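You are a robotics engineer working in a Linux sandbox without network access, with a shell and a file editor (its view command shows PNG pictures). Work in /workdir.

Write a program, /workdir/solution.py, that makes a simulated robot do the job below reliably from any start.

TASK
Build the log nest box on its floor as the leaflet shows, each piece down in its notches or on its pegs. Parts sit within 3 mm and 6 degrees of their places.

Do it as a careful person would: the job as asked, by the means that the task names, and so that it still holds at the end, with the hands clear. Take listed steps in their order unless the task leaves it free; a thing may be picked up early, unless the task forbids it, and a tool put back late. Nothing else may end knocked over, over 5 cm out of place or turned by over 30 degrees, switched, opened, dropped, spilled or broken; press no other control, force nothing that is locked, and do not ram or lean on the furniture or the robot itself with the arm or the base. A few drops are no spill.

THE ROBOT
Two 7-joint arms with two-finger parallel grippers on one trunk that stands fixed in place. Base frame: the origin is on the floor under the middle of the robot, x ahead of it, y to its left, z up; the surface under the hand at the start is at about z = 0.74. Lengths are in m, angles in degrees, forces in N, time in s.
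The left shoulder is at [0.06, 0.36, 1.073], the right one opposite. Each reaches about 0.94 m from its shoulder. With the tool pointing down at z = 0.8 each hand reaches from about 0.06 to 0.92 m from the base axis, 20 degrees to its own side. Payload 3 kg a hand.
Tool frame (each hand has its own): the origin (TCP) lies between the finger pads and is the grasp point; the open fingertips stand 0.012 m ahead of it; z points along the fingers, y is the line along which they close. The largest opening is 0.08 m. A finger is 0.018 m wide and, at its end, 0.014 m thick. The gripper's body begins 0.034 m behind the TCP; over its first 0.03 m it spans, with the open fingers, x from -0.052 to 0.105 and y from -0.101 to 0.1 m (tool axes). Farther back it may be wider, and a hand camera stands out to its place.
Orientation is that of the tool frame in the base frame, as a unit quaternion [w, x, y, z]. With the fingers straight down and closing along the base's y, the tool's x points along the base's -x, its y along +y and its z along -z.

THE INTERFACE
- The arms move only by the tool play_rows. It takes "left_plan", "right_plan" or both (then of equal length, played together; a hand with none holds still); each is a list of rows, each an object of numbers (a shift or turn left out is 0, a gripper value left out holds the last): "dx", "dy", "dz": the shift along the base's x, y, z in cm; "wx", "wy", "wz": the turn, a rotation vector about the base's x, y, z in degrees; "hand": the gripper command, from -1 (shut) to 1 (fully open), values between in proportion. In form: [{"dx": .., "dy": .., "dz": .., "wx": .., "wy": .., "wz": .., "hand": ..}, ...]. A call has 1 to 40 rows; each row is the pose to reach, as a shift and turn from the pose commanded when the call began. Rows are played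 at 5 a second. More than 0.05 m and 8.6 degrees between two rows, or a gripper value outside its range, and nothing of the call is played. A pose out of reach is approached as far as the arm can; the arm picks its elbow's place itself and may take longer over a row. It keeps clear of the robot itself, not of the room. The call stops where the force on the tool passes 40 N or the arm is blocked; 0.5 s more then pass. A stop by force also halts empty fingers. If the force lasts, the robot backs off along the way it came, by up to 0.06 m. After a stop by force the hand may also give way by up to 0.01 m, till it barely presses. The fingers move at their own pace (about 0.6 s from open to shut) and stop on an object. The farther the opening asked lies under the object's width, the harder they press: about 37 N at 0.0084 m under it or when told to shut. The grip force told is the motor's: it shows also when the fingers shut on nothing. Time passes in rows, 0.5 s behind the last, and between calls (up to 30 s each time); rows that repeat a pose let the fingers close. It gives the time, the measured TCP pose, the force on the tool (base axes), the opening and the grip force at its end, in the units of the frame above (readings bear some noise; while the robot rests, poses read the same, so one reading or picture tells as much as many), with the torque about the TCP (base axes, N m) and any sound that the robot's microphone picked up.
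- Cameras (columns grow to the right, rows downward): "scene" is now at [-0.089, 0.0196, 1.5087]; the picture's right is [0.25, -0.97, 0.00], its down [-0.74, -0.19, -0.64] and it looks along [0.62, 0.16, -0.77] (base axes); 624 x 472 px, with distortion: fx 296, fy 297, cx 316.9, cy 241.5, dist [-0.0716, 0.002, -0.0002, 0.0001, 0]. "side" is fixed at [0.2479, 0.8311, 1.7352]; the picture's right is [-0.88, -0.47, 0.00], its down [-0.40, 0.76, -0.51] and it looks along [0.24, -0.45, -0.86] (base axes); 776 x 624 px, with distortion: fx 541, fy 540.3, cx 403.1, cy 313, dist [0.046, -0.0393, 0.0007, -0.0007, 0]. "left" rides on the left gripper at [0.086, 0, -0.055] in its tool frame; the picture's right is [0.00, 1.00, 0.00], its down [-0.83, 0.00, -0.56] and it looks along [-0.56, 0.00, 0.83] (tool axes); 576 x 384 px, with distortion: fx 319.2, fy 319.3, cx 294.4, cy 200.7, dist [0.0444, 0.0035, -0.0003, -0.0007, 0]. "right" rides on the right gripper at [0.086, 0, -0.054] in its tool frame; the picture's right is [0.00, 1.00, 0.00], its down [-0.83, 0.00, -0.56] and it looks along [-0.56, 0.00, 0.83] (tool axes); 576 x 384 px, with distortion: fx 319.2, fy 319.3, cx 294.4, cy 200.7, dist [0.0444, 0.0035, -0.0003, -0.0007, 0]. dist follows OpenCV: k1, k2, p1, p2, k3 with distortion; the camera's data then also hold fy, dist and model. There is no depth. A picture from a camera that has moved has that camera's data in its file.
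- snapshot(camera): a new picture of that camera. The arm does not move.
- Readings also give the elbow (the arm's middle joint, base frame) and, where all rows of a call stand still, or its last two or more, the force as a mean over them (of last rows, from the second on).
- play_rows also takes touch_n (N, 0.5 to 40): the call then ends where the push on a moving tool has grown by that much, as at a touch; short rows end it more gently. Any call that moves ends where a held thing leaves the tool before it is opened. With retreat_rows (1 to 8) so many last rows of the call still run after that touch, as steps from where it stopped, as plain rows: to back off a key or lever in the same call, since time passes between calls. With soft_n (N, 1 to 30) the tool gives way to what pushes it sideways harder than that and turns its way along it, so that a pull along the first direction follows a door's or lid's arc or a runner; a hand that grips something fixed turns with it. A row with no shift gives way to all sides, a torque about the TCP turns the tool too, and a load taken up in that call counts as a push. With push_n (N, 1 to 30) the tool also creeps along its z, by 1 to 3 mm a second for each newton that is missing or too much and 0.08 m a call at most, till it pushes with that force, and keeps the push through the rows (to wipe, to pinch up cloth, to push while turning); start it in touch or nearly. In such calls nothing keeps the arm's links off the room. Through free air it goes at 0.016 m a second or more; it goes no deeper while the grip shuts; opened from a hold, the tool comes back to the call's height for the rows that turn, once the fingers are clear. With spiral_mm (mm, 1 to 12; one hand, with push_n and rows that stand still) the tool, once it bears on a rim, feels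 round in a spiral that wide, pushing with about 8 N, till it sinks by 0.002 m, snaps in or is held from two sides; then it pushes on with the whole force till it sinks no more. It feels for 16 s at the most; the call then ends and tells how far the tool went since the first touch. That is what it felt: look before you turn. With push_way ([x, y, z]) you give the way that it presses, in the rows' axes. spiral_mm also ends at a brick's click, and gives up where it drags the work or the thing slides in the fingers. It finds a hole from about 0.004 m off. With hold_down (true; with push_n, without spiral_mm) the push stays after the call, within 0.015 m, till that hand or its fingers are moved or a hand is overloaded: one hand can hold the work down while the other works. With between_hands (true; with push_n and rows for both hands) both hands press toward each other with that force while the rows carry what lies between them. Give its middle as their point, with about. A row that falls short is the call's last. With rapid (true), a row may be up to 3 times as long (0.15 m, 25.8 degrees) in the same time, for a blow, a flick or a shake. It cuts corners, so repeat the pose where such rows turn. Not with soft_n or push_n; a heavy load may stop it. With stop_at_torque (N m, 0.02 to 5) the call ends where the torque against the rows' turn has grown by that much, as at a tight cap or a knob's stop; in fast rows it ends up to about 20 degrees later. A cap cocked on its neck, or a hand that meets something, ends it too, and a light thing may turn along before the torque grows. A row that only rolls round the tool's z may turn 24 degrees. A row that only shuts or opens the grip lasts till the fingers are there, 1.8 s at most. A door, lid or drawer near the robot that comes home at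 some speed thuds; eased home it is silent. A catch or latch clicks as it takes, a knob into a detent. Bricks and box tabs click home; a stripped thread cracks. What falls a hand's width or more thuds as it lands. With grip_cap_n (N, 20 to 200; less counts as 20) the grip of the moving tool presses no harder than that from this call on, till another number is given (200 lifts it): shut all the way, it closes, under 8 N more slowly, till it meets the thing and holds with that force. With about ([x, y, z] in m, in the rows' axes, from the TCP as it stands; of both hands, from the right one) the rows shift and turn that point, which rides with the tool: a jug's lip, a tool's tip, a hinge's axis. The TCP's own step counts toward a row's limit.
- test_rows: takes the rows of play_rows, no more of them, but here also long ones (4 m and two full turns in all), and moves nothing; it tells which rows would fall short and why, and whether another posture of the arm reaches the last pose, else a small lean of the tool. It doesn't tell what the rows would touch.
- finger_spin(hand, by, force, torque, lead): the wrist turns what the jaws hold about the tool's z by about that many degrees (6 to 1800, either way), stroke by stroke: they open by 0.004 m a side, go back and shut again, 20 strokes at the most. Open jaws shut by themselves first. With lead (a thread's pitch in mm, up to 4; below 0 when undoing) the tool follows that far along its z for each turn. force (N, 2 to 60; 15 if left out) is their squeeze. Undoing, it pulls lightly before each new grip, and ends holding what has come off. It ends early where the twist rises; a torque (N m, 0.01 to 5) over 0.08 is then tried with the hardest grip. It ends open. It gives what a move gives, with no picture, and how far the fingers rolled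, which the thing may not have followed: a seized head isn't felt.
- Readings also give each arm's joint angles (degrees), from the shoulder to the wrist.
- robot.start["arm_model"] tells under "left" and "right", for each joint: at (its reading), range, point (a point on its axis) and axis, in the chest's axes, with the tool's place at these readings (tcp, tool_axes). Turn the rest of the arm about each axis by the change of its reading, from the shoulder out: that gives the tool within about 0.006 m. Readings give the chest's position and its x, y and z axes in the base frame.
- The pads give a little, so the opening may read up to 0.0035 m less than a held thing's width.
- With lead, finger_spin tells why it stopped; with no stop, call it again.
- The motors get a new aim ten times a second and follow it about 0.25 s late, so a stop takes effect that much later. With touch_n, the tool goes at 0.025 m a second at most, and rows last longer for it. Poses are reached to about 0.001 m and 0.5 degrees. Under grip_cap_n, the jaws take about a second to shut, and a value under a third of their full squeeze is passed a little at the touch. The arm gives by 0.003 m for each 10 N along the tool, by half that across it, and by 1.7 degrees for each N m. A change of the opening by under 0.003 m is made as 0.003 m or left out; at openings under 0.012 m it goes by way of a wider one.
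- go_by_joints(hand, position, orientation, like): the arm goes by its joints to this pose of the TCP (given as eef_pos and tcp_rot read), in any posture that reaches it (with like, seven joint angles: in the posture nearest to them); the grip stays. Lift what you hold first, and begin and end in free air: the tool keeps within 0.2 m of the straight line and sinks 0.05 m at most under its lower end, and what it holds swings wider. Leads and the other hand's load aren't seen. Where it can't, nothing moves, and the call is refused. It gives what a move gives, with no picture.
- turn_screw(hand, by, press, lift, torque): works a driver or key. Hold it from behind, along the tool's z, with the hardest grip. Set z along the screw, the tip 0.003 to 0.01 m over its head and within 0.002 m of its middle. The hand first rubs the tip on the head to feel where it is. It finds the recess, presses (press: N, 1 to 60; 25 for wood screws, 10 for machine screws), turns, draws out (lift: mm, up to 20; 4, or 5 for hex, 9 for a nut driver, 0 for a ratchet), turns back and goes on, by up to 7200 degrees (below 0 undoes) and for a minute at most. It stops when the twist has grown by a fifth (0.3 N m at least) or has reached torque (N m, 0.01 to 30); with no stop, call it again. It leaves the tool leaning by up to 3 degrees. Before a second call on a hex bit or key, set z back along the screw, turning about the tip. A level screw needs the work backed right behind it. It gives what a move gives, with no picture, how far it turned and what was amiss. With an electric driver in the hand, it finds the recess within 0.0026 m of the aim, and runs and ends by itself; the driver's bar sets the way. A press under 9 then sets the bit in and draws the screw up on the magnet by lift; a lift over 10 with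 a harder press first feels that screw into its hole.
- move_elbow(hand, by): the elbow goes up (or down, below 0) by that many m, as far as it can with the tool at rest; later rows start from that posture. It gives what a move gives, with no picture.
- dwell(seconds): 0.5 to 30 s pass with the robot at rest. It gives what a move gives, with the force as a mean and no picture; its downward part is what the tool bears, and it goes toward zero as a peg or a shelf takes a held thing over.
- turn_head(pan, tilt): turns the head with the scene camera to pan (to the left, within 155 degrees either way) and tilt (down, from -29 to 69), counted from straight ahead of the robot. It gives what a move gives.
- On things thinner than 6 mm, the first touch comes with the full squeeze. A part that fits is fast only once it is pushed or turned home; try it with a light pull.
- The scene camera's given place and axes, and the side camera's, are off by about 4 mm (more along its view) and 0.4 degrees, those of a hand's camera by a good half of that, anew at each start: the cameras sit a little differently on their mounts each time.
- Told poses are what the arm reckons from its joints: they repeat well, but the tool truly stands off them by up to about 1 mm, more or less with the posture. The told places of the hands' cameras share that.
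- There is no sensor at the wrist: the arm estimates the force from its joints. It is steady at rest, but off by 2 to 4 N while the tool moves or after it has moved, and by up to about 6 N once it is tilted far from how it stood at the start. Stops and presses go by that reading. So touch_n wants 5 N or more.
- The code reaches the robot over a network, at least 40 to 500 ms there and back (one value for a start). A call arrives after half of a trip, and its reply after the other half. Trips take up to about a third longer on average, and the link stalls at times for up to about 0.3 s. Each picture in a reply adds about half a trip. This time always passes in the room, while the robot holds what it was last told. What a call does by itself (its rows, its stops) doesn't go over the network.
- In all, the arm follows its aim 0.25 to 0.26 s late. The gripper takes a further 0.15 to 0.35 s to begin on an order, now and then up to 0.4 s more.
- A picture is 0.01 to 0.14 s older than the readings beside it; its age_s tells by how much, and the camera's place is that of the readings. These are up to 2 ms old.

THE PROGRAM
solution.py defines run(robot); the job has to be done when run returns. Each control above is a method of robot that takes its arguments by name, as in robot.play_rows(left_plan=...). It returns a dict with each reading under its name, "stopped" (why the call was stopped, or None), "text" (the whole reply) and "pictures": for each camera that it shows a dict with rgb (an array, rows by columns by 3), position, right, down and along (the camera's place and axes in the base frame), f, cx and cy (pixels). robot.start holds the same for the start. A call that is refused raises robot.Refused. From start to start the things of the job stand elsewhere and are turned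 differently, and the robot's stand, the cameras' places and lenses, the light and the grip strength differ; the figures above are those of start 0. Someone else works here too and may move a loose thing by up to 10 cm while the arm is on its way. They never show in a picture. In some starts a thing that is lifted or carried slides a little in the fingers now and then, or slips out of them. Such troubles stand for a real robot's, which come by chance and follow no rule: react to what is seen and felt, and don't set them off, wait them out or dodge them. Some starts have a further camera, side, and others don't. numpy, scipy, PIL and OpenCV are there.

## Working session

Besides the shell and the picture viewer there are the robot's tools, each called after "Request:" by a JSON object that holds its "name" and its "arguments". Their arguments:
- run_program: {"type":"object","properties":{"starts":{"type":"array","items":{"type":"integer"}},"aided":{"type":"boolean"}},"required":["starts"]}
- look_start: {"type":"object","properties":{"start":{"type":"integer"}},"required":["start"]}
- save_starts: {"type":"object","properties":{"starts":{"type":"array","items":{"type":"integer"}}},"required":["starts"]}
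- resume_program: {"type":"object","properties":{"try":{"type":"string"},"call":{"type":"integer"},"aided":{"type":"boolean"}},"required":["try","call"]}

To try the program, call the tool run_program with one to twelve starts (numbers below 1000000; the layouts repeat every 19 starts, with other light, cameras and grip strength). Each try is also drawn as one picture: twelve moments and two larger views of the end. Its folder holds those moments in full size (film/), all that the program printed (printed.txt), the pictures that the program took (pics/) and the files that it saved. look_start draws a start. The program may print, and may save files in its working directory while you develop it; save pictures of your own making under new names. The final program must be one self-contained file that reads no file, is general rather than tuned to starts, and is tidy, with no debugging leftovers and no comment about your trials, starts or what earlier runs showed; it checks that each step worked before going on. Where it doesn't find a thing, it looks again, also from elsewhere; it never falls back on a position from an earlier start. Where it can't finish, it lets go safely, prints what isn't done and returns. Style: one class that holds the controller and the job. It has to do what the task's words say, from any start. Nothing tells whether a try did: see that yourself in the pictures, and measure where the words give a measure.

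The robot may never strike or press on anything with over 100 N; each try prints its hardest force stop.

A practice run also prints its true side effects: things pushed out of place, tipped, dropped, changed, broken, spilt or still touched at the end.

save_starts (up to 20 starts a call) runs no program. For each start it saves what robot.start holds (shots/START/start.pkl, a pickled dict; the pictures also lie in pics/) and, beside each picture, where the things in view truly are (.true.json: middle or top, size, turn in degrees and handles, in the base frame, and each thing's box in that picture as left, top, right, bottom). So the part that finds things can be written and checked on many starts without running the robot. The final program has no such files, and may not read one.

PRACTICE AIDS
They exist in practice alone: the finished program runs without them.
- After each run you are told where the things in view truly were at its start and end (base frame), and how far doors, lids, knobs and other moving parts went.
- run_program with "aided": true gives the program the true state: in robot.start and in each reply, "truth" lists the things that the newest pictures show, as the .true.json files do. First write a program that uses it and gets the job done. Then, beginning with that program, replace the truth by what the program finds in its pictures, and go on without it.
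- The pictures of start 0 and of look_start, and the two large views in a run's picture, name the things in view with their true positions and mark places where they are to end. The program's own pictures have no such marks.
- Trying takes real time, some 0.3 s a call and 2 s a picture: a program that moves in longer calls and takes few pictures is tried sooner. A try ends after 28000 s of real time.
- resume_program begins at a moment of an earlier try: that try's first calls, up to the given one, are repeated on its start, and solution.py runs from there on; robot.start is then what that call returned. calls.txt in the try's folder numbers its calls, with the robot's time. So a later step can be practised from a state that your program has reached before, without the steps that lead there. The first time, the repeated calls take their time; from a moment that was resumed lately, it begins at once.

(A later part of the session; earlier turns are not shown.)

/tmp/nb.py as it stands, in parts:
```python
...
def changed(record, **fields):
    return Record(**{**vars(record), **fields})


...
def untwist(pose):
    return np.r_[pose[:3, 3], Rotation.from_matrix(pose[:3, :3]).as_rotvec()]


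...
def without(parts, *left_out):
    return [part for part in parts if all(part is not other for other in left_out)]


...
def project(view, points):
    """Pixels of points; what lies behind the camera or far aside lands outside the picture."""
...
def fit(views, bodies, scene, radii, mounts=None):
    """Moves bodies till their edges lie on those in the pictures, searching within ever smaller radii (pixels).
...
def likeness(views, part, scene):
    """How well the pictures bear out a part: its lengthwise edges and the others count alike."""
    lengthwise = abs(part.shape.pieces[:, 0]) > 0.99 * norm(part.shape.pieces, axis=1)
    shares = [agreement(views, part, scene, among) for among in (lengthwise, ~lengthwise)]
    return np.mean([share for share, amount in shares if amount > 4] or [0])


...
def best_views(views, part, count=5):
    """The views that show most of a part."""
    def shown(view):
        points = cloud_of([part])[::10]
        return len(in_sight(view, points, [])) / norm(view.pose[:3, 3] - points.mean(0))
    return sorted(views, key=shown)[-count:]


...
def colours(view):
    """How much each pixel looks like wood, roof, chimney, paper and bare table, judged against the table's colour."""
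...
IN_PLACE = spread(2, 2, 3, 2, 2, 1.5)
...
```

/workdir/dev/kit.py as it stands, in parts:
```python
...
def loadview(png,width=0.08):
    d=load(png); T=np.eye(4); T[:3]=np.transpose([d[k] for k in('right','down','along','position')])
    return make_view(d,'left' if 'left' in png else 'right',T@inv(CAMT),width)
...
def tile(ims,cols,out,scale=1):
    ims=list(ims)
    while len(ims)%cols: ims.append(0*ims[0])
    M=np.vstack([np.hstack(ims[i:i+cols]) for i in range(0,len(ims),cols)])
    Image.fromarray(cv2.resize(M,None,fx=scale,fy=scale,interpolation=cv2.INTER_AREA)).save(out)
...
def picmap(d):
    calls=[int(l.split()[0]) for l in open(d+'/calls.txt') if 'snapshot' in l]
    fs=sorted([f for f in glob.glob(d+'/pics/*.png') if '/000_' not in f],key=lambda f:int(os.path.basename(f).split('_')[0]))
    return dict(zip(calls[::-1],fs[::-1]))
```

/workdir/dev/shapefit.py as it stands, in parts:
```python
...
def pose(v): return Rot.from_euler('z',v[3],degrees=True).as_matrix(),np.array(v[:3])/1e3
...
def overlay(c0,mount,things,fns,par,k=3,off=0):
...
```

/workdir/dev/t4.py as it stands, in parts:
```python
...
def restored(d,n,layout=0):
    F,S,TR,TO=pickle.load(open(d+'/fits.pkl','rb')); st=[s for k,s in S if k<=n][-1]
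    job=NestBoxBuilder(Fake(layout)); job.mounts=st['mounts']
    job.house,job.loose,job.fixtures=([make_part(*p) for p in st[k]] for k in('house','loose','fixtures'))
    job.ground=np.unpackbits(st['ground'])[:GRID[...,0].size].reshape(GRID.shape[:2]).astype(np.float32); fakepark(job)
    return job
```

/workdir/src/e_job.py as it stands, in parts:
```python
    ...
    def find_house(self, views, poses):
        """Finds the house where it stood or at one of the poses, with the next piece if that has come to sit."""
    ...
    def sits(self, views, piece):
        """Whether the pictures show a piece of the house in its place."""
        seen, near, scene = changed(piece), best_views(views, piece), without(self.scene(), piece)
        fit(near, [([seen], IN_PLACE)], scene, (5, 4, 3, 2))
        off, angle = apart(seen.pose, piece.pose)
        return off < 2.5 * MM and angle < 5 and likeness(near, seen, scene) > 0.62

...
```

```bash
cd /workdir; cat src/a_shapes.py; cat src/z_dev.py
```

```text
"""Builds the log nest box of the leaflet with two arms and their hand cameras.

Poses are 4 x 4 matrices in the base frame, in metres; shapes are drawn in millimetres.
"""
from collections import Counter
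from functools import cache, partial
from itertools import chain, islice, product
from types import SimpleNamespace as Record

import cv2
import numpy as np
from numpy.linalg import inv, norm
from scipy.ndimage import gaussian_filter1d
from scipy.spatial import ConvexHull
from scipy.spatial.transform import Rotation

MM = 1e-3
TABLE = 0.74
UP = (0, 0, 1)
HANDS = ("left", "right")


def changed(record, **fields):
    return Record(**{**vars(record), **fields})


def cheapest(records, count=None):
    return sorted(records, key=lambda record: record.cost)[:count]


def other_than(hand):
    return HANDS[hand == "left"]


# ---------------------------------------------------------------- poses

def frame(x=0.0, y=0.0, z=0.0, yaw=0.0, pitch=0.0, roll=0.0):
    pose = np.eye(4)
    pose[:3, :3] = Rotation.from_euler("ZYX", [yaw, pitch, roll], degrees=True).as_matrix()
    pose[:3, 3] = x, y, z
    return pose


def twist(motion):
    """The pose made of a shift and a rotation vector."""
    pose = frame(*motion[:3])
    pose[:3, :3] = Rotation.from_rotvec(motion[3:]).as_matrix()
    return pose


def untwist(pose):
    return np.r_[pose[:3, 3], Rotation.from_matrix(pose[:3, :3]).as_rotvec()]


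def raised(pose, distance, way=UP):
    return frame(*np.multiply(way, distance * MM)) @ pose


def apply(pose, points):
    return points @ pose[:3, :3].T + pose[:3, 3]


def apart(a, b):
    """Distance and angle (degrees) between two poses."""
    motion = untwist(inv(a) @ b)
    return norm(motion[:3]), np.degrees(norm(motion[3:]))


def spread(x, y, z, roll, pitch, yaw):
    """How far a pose may be off along and about its own axes, from mm and degrees."""
    return np.r_[np.multiply([x, y, z], MM), np.radians([roll, pitch, yaw])]


# ---------------------------------------------------------------- shapes

def box(x0, x1, y0, y1, z0, z1):
    return np.array([[[x0, y0, z], [x1, y0, z], [x1, y1, z], [x0, y1, z]] for z in (z0, z1)], float)


def lathe(*profile):
    angle = np.linspace(0, 2 * np.pi, 20, endpoint=False)
    return np.array([np.c_[r * np.cos(angle), r * np.sin(angle), 0 * angle + z] for r, z in profile])


def prism(section, half_depth):
    """An outline in x and z, drawn out along y."""
    return np.array([[(x, y, z) for x, z in section] for y in (-half_depth, half_depth)], float)


def peg(height):
    return lathe((3.75, 0), (3.75, height - 1.3), (2.5, height))


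def log_body(length, notch, half=False):
    """Rings of a notched log along x, and the convex solids that fill it."""
    z = np.array([0, 3, 5.5, 7.5, 9, 10, 10.6, 10.9, 11])
    y = (11 ** 3 - z ** 3) ** (1 / 3)
    y, z = np.r_[y, -y[-2::-1]], np.r_[z, z[-2::-1]]
    if not half:
        y, z = np.r_[y, -y[1:-1]], np.r_[z, -z[1:-1]]
    cut = np.clip(z, -5.5, 5.5)
    flare, flat = abs(z - cut) * 2 / 5.5, 0 * z
    end = [(notch - 11.35 - flare, y, z), (notch - 11.35 + flat, y, cut), (notch + 11.35 + flat, y, cut),
           (notch + 11.35 + flare, y, z), (length / 2 - 1.5 + flat, y, z), (length / 2 + flat, 0.86 * y, 0.86 * z)]
    end = np.transpose(end, (0, 2, 1))
    rings = np.concatenate([end[::-1] * [-1, 1, 1], end])
    coarse = rings[:, ::2]
    return rings, [coarse[[0, 2]], coarse[[3, 8]], coarse[[5, 6]], coarse[[9, 11]]]


def edge_samples(rings, step):
    """Points on the edges of a lofted body: place, direction and the normals of the two faces."""
    after = np.roll(rings, -1, axis=1)
    caps = [np.broadcast_to(np.cross(a, b).sum(0), rings[:1].shape)
            for a, b in ((after[0], rings[0]), (rings[-1], after[-1]))]
    faces = np.concatenate([caps[0], np.cross(after[:-1] - rings[1:], after[1:] - rings[:-1]), caps[1]])
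    faces *= np.sign(caps[1][0, 0] @ (rings[-1] - rings[0]).mean(0))
    faces /= norm(faces, axis=2, keepdims=True) + 1e-9
    pairs = ((rings, rings[:-1]), (after, rings[1:]), (faces[:-1], faces[1:-1]),
             (faces[1:], np.roll(faces[1:-1], 1, axis=1)))
    start, end, one, other = (np.vstack([a.reshape(-1, 3), b.reshape(-1, 3)]) for a, b in pairs)
    length = norm(end - start, axis=1)
    real = (length > 1e-3) & (norm(one, axis=1) * norm(other, axis=1) > 0.5) & ((one * other).sum(1) < 0.99999)
    count = np.ceil(length / step).astype(int) * real
    i = np.repeat(np.arange(len(count)), count)
    share = (np.arange(len(i)) - (count.cumsum() - count)[i] + 0.5) / count[i]
    along = (end - start)[i]
    return (start[i] + along * share[:, None]) * MM, along / count[i, None] * MM, one[i], other[i]


def make_shape(bodies, solids, step=2.5):
    """Edge samples for fitting, convex solids for hiding, and a cloud of surface points for clearances."""
    points, pieces, one, other = map(np.vstack, zip(*(edge_samples(rings, step) for rings in bodies)))
    low, high = points.min(0), points.max(0)
    hulls = [ConvexHull(s.reshape(-1, 3) * MM) for s in (box(*np.c_[low, high].ravel() / MM), *solids)]
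    planes = [np.unique(hull.equations.round(7), axis=0) for hull in hulls]
    blend = np.array([(i, j, 30 - i - j) for i in range(31) for j in range(31 - i)]) / 30
    skin = np.vstack([points] + [(blend @ hull.points[hull.simplices]).reshape(-1, 3) for hull in hulls[1:]])
    _, sparse = np.unique(np.round(skin / (2.2 * step * MM)) @ [1e6, 1e3, 1], return_index=True)
    return Record(points=points, pieces=pieces, normals=(one, other), sharp=(one * other).sum(1) < 0.8,
                  low=low, high=high, bounds=planes[0], solids=planes[1:], cloud=skin[sparse])


def make_shapes():
    long, long_solids = log_body(188, 66)
    short, short_solids = log_body(152, 48)
    spike = peg(14) + [0, 0, 11]

    board = box(-105, 105, -85, 85, 0, 20)
    sill, sill_solids = log_body(152, 48, half=True)
    sills = [[s[..., [1, 0, 2]] + [x, 0, 20] for x in (-66, 66)] for s in (sill, *sill_solids)]

    notch = [(34.4, 0), (36.65, 5.5), (59.35, 5.5), (61.6, 0)]
    side = notch + [(76, 0), (76, 12.7), (13.3, 61.6), (12.2, 61.6), (11.4, 56)]
    gable = prism(side + [(-x, z) for x, z in side[::-1]], 11)
    slope, pin = gable[:, [1, 2, 5, 6, 8]], apply(frame(52.7, 0, 30.8, pitch=38), peg(12.3))
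    pins = [pin, pin * [-1, 1, 1]]

    panel = [box(-98, 98, -50, 50, 0, 6), box(-45, 45, -7, 7, 6, 19.5)]
    holes = [lathe((4.9, 0), (4.9, 6)) + [x, 0, 0] for x in (-66, 66)]
    chimney = lathe((10, 0), (10, 34), (12.5, 34.1), (12.5, 36), (0.3, 43.5))
    stand = prism([(0, 0), (125, 270), (250, 0)], 210)
    return {
        "floor": make_shape([board, *sills[0]], [board, *sum(sills[1:], [])]),
        "long log": make_shape([long], long_solids),
        "short log": make_shape([short], short_solids),
        "ridge": make_shape([long, spike], [*long_solids, spike]),
        "gable": make_shape([gable, *pins], [gable[:, [0, 8, 9, 17]], slope, slope * [-1, 1, 1], *pins]),
        "roof": make_shape(panel + holes, panel),
        "chimney": make_shape([chimney], [chimney[:2], chimney[2:]], step=1.5),
        "leaflet": make_shape([stand], [stand], step=5),
    }


SHAPES = make_shapes()
LOGS = ("long log", "short log", "ridge")
UPRIGHT = frame()


def make_part(kind, pose):
    return Record(kind=kind, shape=SHAPES[kind], pose=pose)


@cache
def lies(kind):
    """The ways in which a part can lie on the table."""
    if kind == "chimney":
        return [UPRIGHT, frame(pitch=86), frame(pitch=-86)]
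    return [UPRIGHT, frame(roll=90), frame(roll=-90)] if kind in (*LOGS, "gable") else [UPRIGHT]


def lie_of(part):
    return max(lies(part.kind), key=lambda lie: lie[2, :3] @ part.pose[2, :3])


def level(part):
    """The part's frame without its lie, so that z points up."""
    return part.pose @ inv(lie_of(part))


def heading(pose):
    return np.degrees(np.arctan2(pose[1, 0], pose[0, 0]))


def resting(kind, x, y, yaw, lie=UPRIGHT):
    """The pose of a part that lies on the table."""
    return frame(x, y, TABLE - (SHAPES[kind].points @ lie[2, :3]).min(), yaw) @ lie


def settled(part):
    """The pose that the part would have if it lay flat on the table where it is."""
    return resting(part.kind, *part.pose[:2, 3], heading(level(part)), lie_of(part))


def askew(part):
    """Whether the part leans or lies on something else."""
    return norm(apply(part.pose - settled(part), part.shape.cloud), axis=1).mean() > 2.5 * MM


def cloud_of(parts):
    return np.vstack([np.zeros((0, 3))] + [apply(part.pose, part.shape.cloud) for part in parts])


def without(parts, *left_out):
    return [part for part in parts if all(part is not other for other in left_out)]


def distance(part, other):
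    return norm((part.pose - other.pose)[:2, 3])


def core_of(shape):
    """Points a little way under a shape's surface."""
    return 0.8 * shape.cloud + 0.2 * shape.cloud.mean(0)


def clashes(part, others):
    """Whether a good share of the part lies within the others."""
    core = apply(part.pose, core_of(part.shape)[::3])
    inside = np.zeros(len(core), bool)
    for other in others:
        for solid in other.shape.solids if distance(part, other) < 0.4 else ():
            inside |= (apply(inv(other.pose), core) @ solid[:, :3].T + solid[:, 3] < 0).all(1)
    return inside.mean() > 0.15


def leaflet_steps():
    """The pieces in the leaflet's order, each with its place in the floor's frame."""
    steps = []
    for course in range(7):
        z = (31.1 + 11.1 * course) * MM
        for side in (-1, 1):
            steps.append(("short log", frame(side * 66 * MM, 0, z, 90)) if course % 2 else
                         ("long log", frame(0, side * 48 * MM, z)))
    steps += [("gable", frame(side * 66 * MM, 0, 97.8 * MM, 90)) for side in (-1, 1)]
    steps += [("ridge", frame(z=159.4 * MM))]
    steps += [("roof", frame(0, side * 53.7 * MM, 127.9 * MM, roll=-side * 38)) for side in (-1, 1)]
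    return steps + [("chimney", frame(z=170.4 * MM))]


STEPS = leaflet_steps()


# ======== development hook (not part of the final program)
def run(robot):
    import pickle, time, traceback, os, builtins
    LOG = open('log.txt', 'w'); FITS = []; N = [0]; T = [0.0]; STATES = []; TRUTH = {}; TOOLS = {}
    def log(*a):
        builtins.print('[%d %.0fs]' % (N[0], T[0]), *a, file=LOG, flush=True)
    class Proxy:
        start = robot.start if 'arm_model' in robot.start else {**pickle.load(open('/workdir/shots/0/start.pkl', 'rb')), **robot.start}
        Refused = robot.Refused
        def __getattr__(s, name):
            def call(**k):
                N[0] += 1
                o = getattr(robot, name)(**k)
                T[0] = o.get('time', T[0])
                if name == 'test_rows':
                    if any('fall short' in q for q in o): log('TEST', o['text'][:300])
                elif name != 'snapshot':
                    h = 'left' if 'left_plan' in k or k.get('hand') == 'left' else 'right'
                    TOOLS[N[0]] = (h, o[h + '_eef_pos'], o[h + '_tcp_rot'], o[h + '_width'], o[h + '_force'], o[h + '_joint angles'])
                    if name == 'go_by_joints': log('UNWIND', h, o[h + '_joint angles'])
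                    if o['stopped'] or 'sound' in o['text'].lower() or 'heard' in o['text'].lower(): log('STOP', h, o['stopped'], o[h + '_eef_pos'], o[h + '_force'], o[h + '_width'], {q: v for q, v in o.items() if 'sound' in q or 'hear' in q})
                    if o[h + '_elbow'][2] < 1.05: log('low elbow', h, o[h + '_elbow'], o[h + '_joint angles'])
                elif 'truth' in o: TRUTH[N[0]] = o['truth']
                return o
            return call
    g = globals()
    def tw(T): return np.array2string(untwist(T) * [1e3, 1e3, 1e3, 57.3, 57.3, 57.3], precision=1, suppress_small=True, max_line_width=200)
    def state(s): return {k: ([(p.kind, p.pose.copy()) for p in v] if k in ('house', 'loose', 'fixtures') else np.packbits(v > 0) if k == 'ground' else dict(v)) for k, v in vars(s).items() if k in ('house', 'loose', 'fixtures', 'ground', 'mounts') and v is not None}
    def dump(): pickle.dump((FITS, STATES, TRUTH, TOOLS), open('fits.pkl', 'wb'))
    real_fit = fit; QUIET = [0]
    def my_fit(views, bodies, scene, radii, mounts=None):
        before = [b[0][0].pose.copy() for b in bodies]
        real_fit(views, bodies, scene, radii, mounts)
        if mounts: log('mounts', *(tw(m) for m in mounts.values()))
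        if len(views) == 1 and views[0].light.shape[0] > 300 and not QUIET[0]:
            FITS.append((views[0].n, views[0].hand, views[0].pose, views[0].width, [(p.kind, p.pose.copy()) for p in (scene + [q for b in bodies for q in b[0] if all(q is not r for r in scene)])], before))
            for (parts, sp), b in zip(bodies, before):
                sa = np.array([agreement(views, p, scene) for p in parts]); p = parts[0]
                log('   fit', p.kind, tw(inv(b) @ p.pose), 'like %.2f' % likeness(views, p, scene), 'agr %.2f amt %d' % (sa[:, 0] @ sa[:, 1] / (sa[:, 1].sum() + 1e-6), sa[:, 1].sum()),
                    'rolled %.2f' % likeness(views, changed(p, pose=p.pose @ frame(roll=90)), without(scene, p)) if p.kind in LOGS else '')
    g['fit'] = my_fit
    real_search = fit_held
    def my_search(view, part, *a):
        views = [view]; b = part.pose.copy(); real_search(view, part, *a); log('   search', part.kind, tw(inv(b) @ part.pose), 'agr %.2f' % agreement(views, part, [])[0])
        FITS.append((views[0].n, views[0].hand, views[0].pose, views[0].width, [(part.kind, part.pose.copy())], [b]))
    g['fit_held'] = my_search
    rng = np.random.default_rng(int(abs(robot.start['left_eef_pos'][0]) * 1e4) + DEV_SEED)
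    DEV_TOPPLE = list(TOPPLE)
    DROPS = {int(rng.choice(steps)): rng.uniform(*share) for steps, share in DEV_DROPS}
    class Dev(NestBoxBuilder):
        drop = None
        def look(s, hand):
            v = super().look(hand); v.n = N[0]; v.width = s.width(hand); return v
        def survey(s):
            n = N[0]; t = time.process_time()
            try: super().survey()
            finally:
                log('survey from', n, 'house', len(s.house) - 1, dict(Counter(p.kind for p in s.loose)), np.sort([getattr(p, 'likeness', 1) for p in s.loose])[:4].round(2), '%.0fs' % (time.process_time() - t))
                for p in s.loose:
                    if askew(p) or lie_of(p) is not UPRIGHT: log('   fallen', p.kind, tw(p.pose), 'askew' if askew(p) else 'lying', '%.2f' % p.likeness)
        def plan_next(s):
            STATES.append((N[0], state(s))); dump()
            if len(s.house) > DEV_STOP: raise KeyError('stop')
            if DEV_SHOVE:
                kind, lean = DEV_SHOVE.pop(0); real, tips = slides, fingertips
                g['slides'] = lambda p: real(p)[-6:]; g['fingertips'] = lambda p: (t for t in tips(p) if t[1] == lean)
                try: plan = next(filter(None, (s.plan_shove(p) for p in sorted(s.loose, key=lambda p: -distance(p, s.house[0])) if p.kind == kind)))
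                finally: g['slides'], g['fingertips'] = real, tips
                log('== test shove', plan.hand, kind, plan.start[:2, 3].round(3), '->', plan.goal[:2, 3].round(3), tw(plan.grip @ DOWN)); return plan
            if DEV_TOPPLE:
                while DEV_TOPPLE:
                    kind = DEV_TOPPLE.pop()
                    plan = next(filter(None, (s.plan_aside(p) for p in s.loose if p.kind == kind and lie_of(p) is UPRIGHT)))
                    s.pick(plan); h = plan.hand; s.travel(h, raised(plan.goal, 90) @ plan.grip); a = rng.choice([-1, 1])
                    s.play(h, [raised(plan.goal, 90 - 3 * k) @ frame(roll=a * 7 * k) @ plan.grip for k in range(9)])
                    s.held = None; s.set_fingers(h, 50); s.play(h, [raised(plan.goal, 66 + 8 * k) @ frame(roll=a * 7 * (8 - k)) @ plan.grip for k in range(9)])
                    plan.part.pose = plan.goal @ frame(roll=90); s.loose.append(plan.part); log('DROP', kind, plan.goal[:2, 3].round(3))
                DEV_TOPPLE.clear(); raise RuntimeError('toppled')
            t = time.process_time(); plan = super().plan_next()
            log('== step', len(s.house), plan.act.__name__, plan.hand, plan.part.kind, plan.part.pose[:2, 3].round(3), '->', plan.goal[:2, 3].round(3), 'cost %.1f open %d' % (plan.cost, plan.opening), 'grip', tw(plan.grip @ DOWN), '%.0fs' % (time.process_time() - t))
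            s.drop = DROPS.pop(len(s.house), None) if plan.act.__name__ == 'build_in' else None
            return plan
        def travel(s, hand, goal, *a, **k):
            if s.drop is not None and s.held:
                poses = s.route(hand, s.tool(hand), goal, s.held); share, s.drop = s.drop, None
                s.play(hand, [s.tool(hand)] + poses[:int(len(poses) * share)]); log('DROP', s.held.part.kind, s.tool(hand)[:3, 3].round(3))
                a = rng.uniform(3, 7) * rng.choice([-1, 1]); s.play(hand, [s.tool(hand) @ frame(roll=k * a) for k in (1, 2, 3, 4)])
                s.set_fingers(hand, s.held.width + 10)
                s.set_fingers(hand, 0)
            super().travel(hand, goal, *a, **k)
        def around(s):
            f = s.house[0].pose; h = s.nearer_hand(f[:3, 3]); b = s.polar(h, f)[0]; cloud = cloud_of(s.scene())
            poses = [frame(*f[:2, 3], cloud_of(s.house)[:, 2].max() + 0.2, b + yaw) @ frame(-0.08, pitch=8) @ DOWN for yaw in (125, 40, 0, -40, -125)]
            return s.look_from(h, [p for p in poses if s.berth(h, p, 80, cloud)[0] < 3])
        def look_from(s, hand, poses):
            V = super().look_from(hand, poses)
            for v in V: FITS.append((v.n, v.hand, v.pose, v.width, [(p.kind, p.pose.copy()) for p in s.scene()], 'view')) if QUIET[0] else 0
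            return V
        def plumb(s):
            QUIET[0] = 1
            try:
                super().plumb(); R = s.house[0].pose[:2, :2]
                log('PLUMB', len(s.house) - 1, 'aim base', (R @ s.aim[:2, 3] * 1e3).round(2), 'yaw %.2f' % heading(s.aim), 'stray', (R @ s.strays[-1][:2] * 1e3).round(2) if s.strays else None)
                if len(s.house) - 1 in DEV_AROUND: s.around()
            finally: QUIET[0] = 0
        def finish(s):
            QUIET[0] = 1
            if len(s.house) > 20 and DEV_AROUND: s.around()
            super().finish()
        def lower(s, goal, *a):
            h = s.held.hand; f0 = np.array(s.readings[h + '_force']); super().lower(goal, *a); r = s.shortfall(goal)
            log('   lower short %.2f' % r, 'dF', (s.readings[h + '_force'] - f0).round(1), 'w', s.readings[h + '_width'], 'err', tw(inv(goal) @ s.tool(h) @ inv(s.held.seat))); return r
        def seat_on(s, goal, *a):
            r = super().seat_on(goal, *a)
            if s.held.part.kind == 'chimney': log('   seat', r, '%.2f' % s.shortfall(goal), s.readings['stopped'], [l for l in s.readings['text'].splitlines() if 'first touch' in l])
            return r
    job = Dev(Proxy()); t0 = time.time()
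    g['print'] = lambda *a: (log('PRINT', *a), builtins.print('[%d]' % N[0], *a))
    if DEV_RESUME:
        st = [q for k, q in pickle.load(open('/workdir/runs/%s/fits.pkl' % DEV_RESUME[0], 'rb'))[1] if k <= DEV_RESUME[1]][-1]
        job.calibrated = True; job.mounts = st['mounts']; job.house, job.loose, job.fixtures = ([make_part(*p) for p in st[k]] for k in ('house', 'loose', 'fixtures'))
        job.ground = np.unpackbits(st['ground'])[:GRID[..., 0].size].reshape(GRID.shape[:2]).astype(np.float32)
    try:
        if DEV_RESUME: job.survey()
        job.build(); job.finish()
    except Exception: log(traceback.format_exc()); builtins.print(traceback.format_exc()[-300:])
    STATES.append((N[0], state(job))); dump()
    builtins.print('built', len(job.house) - 1, 'real %.0f' % (time.time() - t0))


DEV_SEED = 0
DEV_AROUND = (99,)
DEV_RESUME = None
DEV_STOP = 99
TOPPLE = []
DEV_SHOVE = []
DEV_DROPS = []
```

```bash
cd /workdir; cat dev/kit.py dev/t4.py dev/ov.py; sed -n 255,272p src/e_job.py; ls runs/043_start93 | head; cat runs/043_start93/printed.txt | head -50
```

```text
import sys,glob,json,pickle,time,os
import numpy as np, cv2
from PIL import Image
sys.path.insert(0,'/workdir/dev')
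from geo import load
G={'__name__':'nb'}
open('/tmp/nb.py','w').write(''.join(open(f).read() for f in sorted(glob.glob('/workdir/src/[a-y]_*.py')))); exec(compile(open('/tmp/nb.py').read(),'/tmp/nb.py','exec'),G)
globals().update({k:v for k,v in G.items() if not k.startswith('__')})
CAMT=np.eye(4); CAMT[:3,:3]=np.array([[0,1,0],[-.829,0,-.559],[-.559,0,.829]]).T; CAMT[:3,3]=[.086,0,-.055]
def loadview(png,width=0.08):
    d=load(png); T=np.eye(4); T[:3]=np.transpose([d[k] for k in('right','down','along','position')])
    return make_view(d,'left' if 'left' in png else 'right',T@inv(CAMT),width)
COL={'floor':(255,0,255),'long log':(0,255,255),'short log':(0,0,255),'gable':(255,0,0),'ridge':(0,255,0),'roof':(255,255,0),'chimney':(255,255,255),'leaflet':(255,0,255)}
def overlay(view,parts,k=2,scene=None):
    im=cv2.resize(view.rgb,None,fx=k,fy=k,interpolation=cv2.INTER_CUBIC)
    for p in parts:
        i=outline(view,p,scene or parts)
        for u in project(view,apply(p.pose,p.shape.points[i])): cv2.circle(im,tuple(np.round(((u+.5)*k-.5)*8).astype(int)),6,COL[p.kind],-1,cv2.LINE_AA,3)
    return im
def tile(ims,cols,out,scale=1):
    ims=list(ims)
    while len(ims)%cols: ims.append(0*ims[0])
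    M=np.vstack([np.hstack(ims[i:i+cols]) for i in range(0,len(ims),cols)])
    Image.fromarray(cv2.resize(M,None,fx=scale,fy=scale,interpolation=cv2.INTER_AREA)).save(out)
def yawof(T): return np.degrees(np.arctan2(T[1,0],T[0,0]))
def desc(p): return '%s %.1f %.1f %.1f y%.1f'%(p.kind,*(p.pose[:3,3]*1e3),yawof(p.pose))
def picmap(d):
    calls=[int(l.split()[0]) for l in open(d+'/calls.txt') if 'snapshot' in l]
    fs=sorted([f for f in glob.glob(d+'/pics/*.png') if '/000_' not in f],key=lambda f:int(os.path.basename(f).split('_')[0]))
    return dict(zip(calls[::-1],fs[::-1]))
# offline: identification on saved overviews, then the planner with a fake robot
from kit import *
class Fake:
    Refused=KeyError
    def __init__(s,st): s.start=pickle.load(open(f'shots/{st}/start.pkl','rb'))
    def test_rows(s,**k): return {}
def fakepark(job):
    def park(h):
        T=job.lookout(h,*LOOKOUTS[0]); job.readings[h+'_eef_pos']=T[:3,3]; job.readings[h+'_tcp_rot']=np.roll(Rotation.from_matrix(T[:3,:3]).as_quat(),1)
    job.park=park; park('left'); park('right')
def surveyed(s):
    f=f'/tmp/sw{s}.pkl'; job=NestBoxBuilder(Fake(s))
    if not os.path.exists(f):
        d=[d for d in (f'runs/{r}_start{s}' for r in('007','010','011','009','014','015')) if len(glob.glob(d+'/pics/*.png'))>16][0]
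        views=[loadview(f) for f in sorted(glob.glob(d+'/pics/*.png')) if '000_' not in f][:14]
        for v in views: v.colours=colours(v)
        job.overview=lambda:views; job.close_views=lambda *a:[]; t=time.time()
        job.survey()
        pickle.dump(([(p.kind,p.pose) for p in job.scene()],job.ground),open(f,'wb'))
        print('likeness',np.sort([p.likeness for p in job.loose])[:4].round(2),'%.0fs'%(time.time()-t))
    P,job.ground=pickle.load(open(f,'rb')); P=[make_part(*p) for p in P]; job.house,job.loose,job.fixtures=P[:1],P[1:-1],P[-1:]
    fakepark(job)
    return job
def simulate(job,limit=40,stop=None):
    out=[]
    while len(job.house)<=len(STEPS) and len(out)<limit:
        try: plan=job.plan_next()
        except RuntimeError as e: out.append('FAIL %s'%e); break
        p=plan.part; e=Rotation.from_matrix((plan.grip@DOWN)[:3,:3]).as_euler('XYZ',degrees=True); a=plan.act.__name__
        out.append('%s%s %s c%.1f o%d%s'%('' if a=='build_in' else a.upper()+'(%.2f,%.2f) '%tuple(plan.goal[:2,3]),plan.hand[0],p.kind[:5],plan.cost,plan.opening,' r%dp%d'%(round(e[0]),round(e[1])) if abs(e).max()>1 else ''))
        if a=='build_in':
            job.loose=without(job.loose,p); job.house=job.house_at(job.house[0].pose,len(job.house))
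            if stop and stop(job): break
        elif a=='shove': p.pose=plan.goal
        elif a=='hand_over':
            o=other_than(plan.hand); SECOND_GRIP=second_grip(p); out[-1]+=' x%d'%(plan.grip[0,3]*1e3); T=plan.goal@SECOND_GRIP; job.readings[o+'_eef_pos']=T[:3,3]; job.readings[o+'_tcp_rot']=np.roll(Rotation.from_matrix(T[:3,:3]).as_quat(),1)
            job.loose=without(job.loose,p); job.held=changed(plan,hand=o,grip=SECOND_GRIP,seat=SECOND_GRIP,width=22)
            def set_down(q): p.pose=q.goal; job.loose.append(p); job.held=None; out.append('put %.2f %.2f c%.1f'%(*q.goal[:2,3],q.cost)); job.park(o)
            job.set_down=set_down
            try: job.put_away()
            except RuntimeError as e: out.append('FAIL %s'%e); break
            del job.set_down
        else: p.pose=plan.goal
    return out
if __name__=='__main__':
  for s in map(int,sys.argv[1:]):
    job=surveyed(s); print('==',s,dict(Counter(p.kind for p in job.loose))); t0=time.time()
    print('; '.join(simulate(job)),'| t %.0f'%(time.time()-t0),flush=True)
def restored(d,n,layout=0):
    F,S,TR,TO=pickle.load(open(d+'/fits.pkl','rb')); st=[s for k,s in S if k<=n][-1]
    job=NestBoxBuilder(Fake(layout)); job.mounts=st['mounts']
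    job.house,job.loose,job.fixtures=([make_part(*p) for p in st[k]] for k in('house','loose','fixtures'))
    job.ground=np.unpackbits(st['ground'])[:GRID[...,0].size].reshape(GRID.shape[:2]).astype(np.float32); fakepark(job)
    return job
# overlays of logged fits: ov.py rundir n n n ...
from kit import *
d=sys.argv[1]; F,S,*_=pickle.load(open(d+"/fits.pkl","rb")); ims=[]; PM=picmap(d); ns=[int(a) for a in sys.argv[2:]]
for n in ns:
    f=[f for f in F if f[0]==n]
    if not f: ims.append(cv2.resize(load(PM[n])['rgb'],(1152,768))); continue
    n,h,pose,w,scene,before=f[-1]; v=loadview(PM[n],w*1e-3); v.pose=pose
    im=overlay(v,[make_part(*p) for p in scene],2); cv2.putText(im,str(n),(10,30),0,1,(255,255,255),2); ims.append(im)
tile(ims,min(len(ns),2 if len(ns)<5 else 3),'v/a.png',0.75 if len(ns)<5 else .55)
                    take = make_hold(grip, part.pose, 0, cost)
                    plans.append(self.make_plan(self.shove, part, take, frame(*path[-1]) @ part.pose, path=path))
        return self.first_workable(plans)

    def plan_righting(self, part):
        """A plan that takes a fallen part a step towards standing upright on the table."""
        if askew(part):
            return self.plan_aside(part) or self.plan_aside(part, True)
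        plans = []
        ways = [grip for grip in grips(part.kind, True) if grip.pose[0, 2] > -0.01 and grip.pose[0, 3] < 6 * MM]
        for take in self.holds(part, self.scene(), ways):
            goal, hand = meeting(part, take.grip), take.grip.hand
            cost = self.strain(hand, goal @ take.grip.pose) + self.strain(other_than(hand), goal @ second_grip(part))
            plans.append(self.make_plan(self.hand_over, part, take, goal, cost, release=take.grip.width + 20))
        return self.first_workable(plans)

    def plan_access(self, parts):
        """A plan that moves one of the parts, or what hems it in, to a better place."""
calls.txt
film
film.png
fits.pkl
log.txt
pics
printed.txt
solution.py
[345] Piece 18: the left fingers did not close on their part.
[385] Piece 18: found no gable that a hand can get at.
[447] Piece 18: found no long log that a hand can get at.
[522] Piece 18: found no short log that a hand can get at.
[624] Piece 18: the long log does not go down.
[735] Piece 18: the short log does not go down.
[807] Not built in: long log, short log, short log, long log, long log, short log, short log, long log, long log, gable, gable, ridge, roof, roof, chimney.
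built 5 real 3909
```

```bash
cd /workdir; awk -F'[][ ]' '$2>=318 && $2<=450' runs/043_start93/log.txt | cut -c1-190 | head -70; ls runs/043_start93/pics | wc -l; grep -n "" runs/043_start93/calls.txt | sed -n '340,388p' | cut -c1-90
```

```text
[323 812s]    search ridge [ 1.3 -0.7 -1.5  0.1  0.8  0.8] agr 0.53
[323 812s]    fit floor [-0.  -0.1  0.3 -0.  -0.   0.1] like 0.69 agr 0.73 amt 840 
[325 815s]    search ridge [ 1.9 -0.6 -0.2  0.1 -0.1  0.5] agr 0.58
[325 815s]    fit floor [ 0.5  0.4  0.4  0.  -0.1  0. ] like 0.86 agr 0.77 amt 949 
[326 819s] STOP right stopped in row 13 (right hand): the force on the tool changed by as much as was asked; the commanded pose now lies on the row's line, as far along as the tool got [0.54
[326 819s]    lower short 3.20 dF [-2.1  0.   1. ] w 0.0213 err [-0.5 -0.2  3.3 -0.3 -0.3 -0.4]
[328 820s]    search ridge [-0.  -0.6  0.1  0.1 -0.3  0.7] agr 0.64
[328 820s]    fit floor [-0.  -0.1  0.4 -0.   0.  -0.1] like 0.55 agr 0.75 amt 986 
[329 825s] STOP right stopped in row 13 (right hand): the force on the tool changed by as much as was asked; the commanded pose now lies on the row's line, as far along as the tool got [0.55
[329 825s]    lower short 6.30 dF [-0.2  0.9  1.9] w 0.0213 err [ 0.4  0.5  6.2 -0.1  0.4  0.1]
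[331 826s]    search ridge [-0.2 -1.2  2.9  0.1 -1.7  0.4] agr 0.64
[331 826s]    fit floor [-0.2  0.1  0.5 -0.   0.1 -0. ] like 0.53 agr 0.79 amt 904 
[332 831s] STOP right stopped in row 13 (right hand): the force on the tool changed by as much as was asked; the commanded pose now lies on the row's line, as far along as the tool got [0.55
[332 831s]    lower short 8.68 dF [ 0.5 -0.2  1.3] w 0.0213 err [ 0.7  0.2  8.9  0.1 -0.6 -0.3]
[334 832s]    search ridge [ 1.6 -1.1 -0.2  0.3 -0.5  0.2] agr 0.72
[334 832s]    fit floor [ 0.3  0.2  0.5 -0.   0.   0. ] like 0.52 agr 0.77 amt 1058 
[335 837s]    lower short 1.02 dF [ 0.7 -0.7  4.1] w 0.0213 err [ 0.5 -0.   0.9 -0.3  0.3  0.3]
[338 842s]    fit floor [-0.5 -0.1 -0.5  0.  -0.   0.1] like 0.44 agr 0.72 amt 1280 
[338 842s]    fit ridge [-1.1 -0.2  1.   0.2  0.4 -0.1] like 0.82 agr 0.82 amt 319 rolled 0.60
[340 849s] == step 18 build_in left roof [0.586 0.588] -> [0.576 0.066] cost 6.4 open 30 grip [ 0.   0.  19.5  0.   0.   0. ] 0s
[342 852s]    fit roof [ 0.4  0.3  0.3 -0.  -0.  -0. ] like 0.91 agr 0.95 amt 257 
[345 861s] PRINT Piece 18: the left fingers did not close on their part.
[385 1003s] survey from 347 house 15 {'chimney': 1, 'roof': 2} [0.85 0.89 0.9 ] 126s
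[385 1003s] PRINT Piece 18: found no gable that a hand can get at.
[431 1256s] survey from 385 house 13 {'chimney': 1, 'roof': 2, 'ridge': 1} [0.64 0.87 0.89 0.89] 267s
[431 1256s]    fallen ridge [569.  120.1 898.1  -0.6   1.5   8.1] askew 0.64
[433 1295s] UNWIND left [-20.2, -21.0, -20.0, 135.7, -6.0, 80.2, 6.1]
[434 1295s] == step 14 fetch left ridge [0.569 0.12 ] -> [0.576 0.332] cost 1.7 open 38 grip [-18.    0.    4.5   0.    0.    0. ] 1s
[436 1300s]    fit ridge [ 0.1 -0.2  2.5  0.9 -1.3 -0.8] like 0.81 agr 0.82 amt 304 rolled 0.59
[442 1314s]    search ridge [-0.2 -0.3  0.2 -0.  -0.1  0.4] agr 0.77
[444 1322s]    lower short 0.48 dF [-0.1  0.1  2.4] w 0.0213 err [ 0.2 -0.   0.5 -0.2  0.1 -0.1]
[447 1326s]    fit ridge [ 0.8 -0.6  0.2  0.  -0.  -0.3] like 0.85 agr 0.85 amt 316 rolled 0.59
[447 1326s] PRINT Piece 18: found no long log that a hand can get at.
556
340:340 849.6 s test_rows
341:341 852.5 s play_rows
342:342 852.9 s snapshot
343:343 857.8 s play_rows
344:344 859.5 s play_rows
345:345 861.4 s play_rows
346:346 863.3 s play_rows
347:347 865.8 s play_rows
348:348 869.5 s play_rows
349:349 869.9 s snapshot
350:350 873.4 s play_rows
351:351 873.8 s snapshot
352:352 876.7 s play_rows
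353:353 877.1 s snapshot
354:354 880.1 s play_rows
355:355 880.5 s snapshot
356:356 884.0 s play_rows
357:357 884.4 s snapshot
358:358 887.1 s play_rows
359:359 887.5 s snapshot
360:360 890.2 s play_rows
361:361 890.6 s snapshot
362:362 893.5 s play_rows
363:363 894.9 s play_rows
364:364 895.2 s snapshot
365:365 898.1 s play_rows
366:366 898.5 s snapshot
367:367 901.4 s play_rows
368:368 901.8 s snapshot
369:369 904.7 s play_rows
370:370 905.1 s snapshot
371:371 907.8 s play_rows
372:372 908.2 s snapshot
373:373 911.1 s play_rows
374:374 911.5 s snapshot
375:375 914.2 s play_rows
376:376 914.6 s snapshot
377:377 948.2 s play_rows
378:378 952.4 s play_rows
379:379 952.7 s snapshot
380:380 958.7 s play_rows
381:381 959.1 s snapshot
382:382 996.5 s play_rows
383:383 996.9 s snapshot
384:384 1002.8 s play_rows
385:385 1003.2 s snapshot
386:386 1037.7 s play_rows
387:387 1038.1 s snapshot
388:388 1041.6 s play_rows
```

```bash
cd /workdir; cat > dev/t44.py <<'E'
# re-survey offline: the house fit and sits() of the top pieces
from t4 import *
def survey_views(d,a,b,job):
    PM=picmap(d); V=[]
    for n in sorted(PM):
        if a<n<=b:
            v=loadview(PM[n]); v.pose=v.told@job.mounts[v.hand]; v.colours=colours(v); v.n=n; V.append(v)
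    return V
def tw(T): return np.array2string(untwist(T)*[1e3,1e3,1e3,57.3,57.3,57.3],precision=1,suppress_small=True)
if __name__=='__main__':
    d,a,b=sys.argv[1],int(sys.argv[2]),int(sys.argv[3])
    job=restored(d,a); V=survey_views(d,a,b,job)[:14]; job.loose=[]
    old=job.house[0].pose.copy(); job.find_house(V,[]); print('house',len(job.house)-1,tw(inv(old)@job.house[0].pose))
    for piece in job.house[-6:]:
        seen, near, scene = changed(piece), best_views(V, piece), without(job.scene(), piece)
        l0=likeness(near,seen,scene)
        fit(near, [([seen], IN_PLACE)], scene, (5, 4, 3, 2))
        print(piece.kind,tw(inv(piece.pose)@seen.pose),'%.2f -> %.2f'%(l0,likeness(near,seen,scene)),[v.n for v in near])
    near=best_views(V,job.house[-1],6); ims=[]
    for v in near:
        im=overlay(v,job.house,3); c=project(v,job.house[-1].pose[:3,3]-[0,0,.06])*3
        M=np.float32([[1,0,350-c[0]],[0,1,300-c[1]]]); im=cv2.warpAffine(im,M,(700,600)); cv2.putText(im,str(v.n),(10,30),0,1,(255,255,255),2); ims.append(im)
    tile(ims,3,'v/a.png',0.85)
E
python dev/t44.py runs/043_start93 347 385; grep -i -A25 "truly\|at its end" runs/043_start93/printed.txt | head -5
```

```text
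house 17 [ 0.1  0.3  0.3 -0.  -0.1 -0.1]
short log [-0.5  2.3 -0.5  0.1  1.8 -0.5] 0.41 -> 0.59 [376, 353, 355, 370, 357]
long log [-0.   0.   0.6  0.6 -0.6  0.4] 0.74 -> 0.76 [368, 357, 351, 355, 370]
long log [-0.1 -0.1 -0.2 -0.2 -0.2 -0. ] 0.82 -> 0.83 [355, 357, 351, 353, 370]
gable [ 0.1  0.1 -0.2  0.  -0.1  0.1] 0.69 -> 0.71 [376, 368, 351, 353, 370]
gable [ 0.1 -0.  -0.5  0.  -0.2  0.1] 0.62 -> 0.56 [376, 353, 355, 370, 357]
ridge [-0.   0.1  0.3  0.4  0.   0. ] 0.77 -> 0.79 [351, 353, 357, 355, 370]
```

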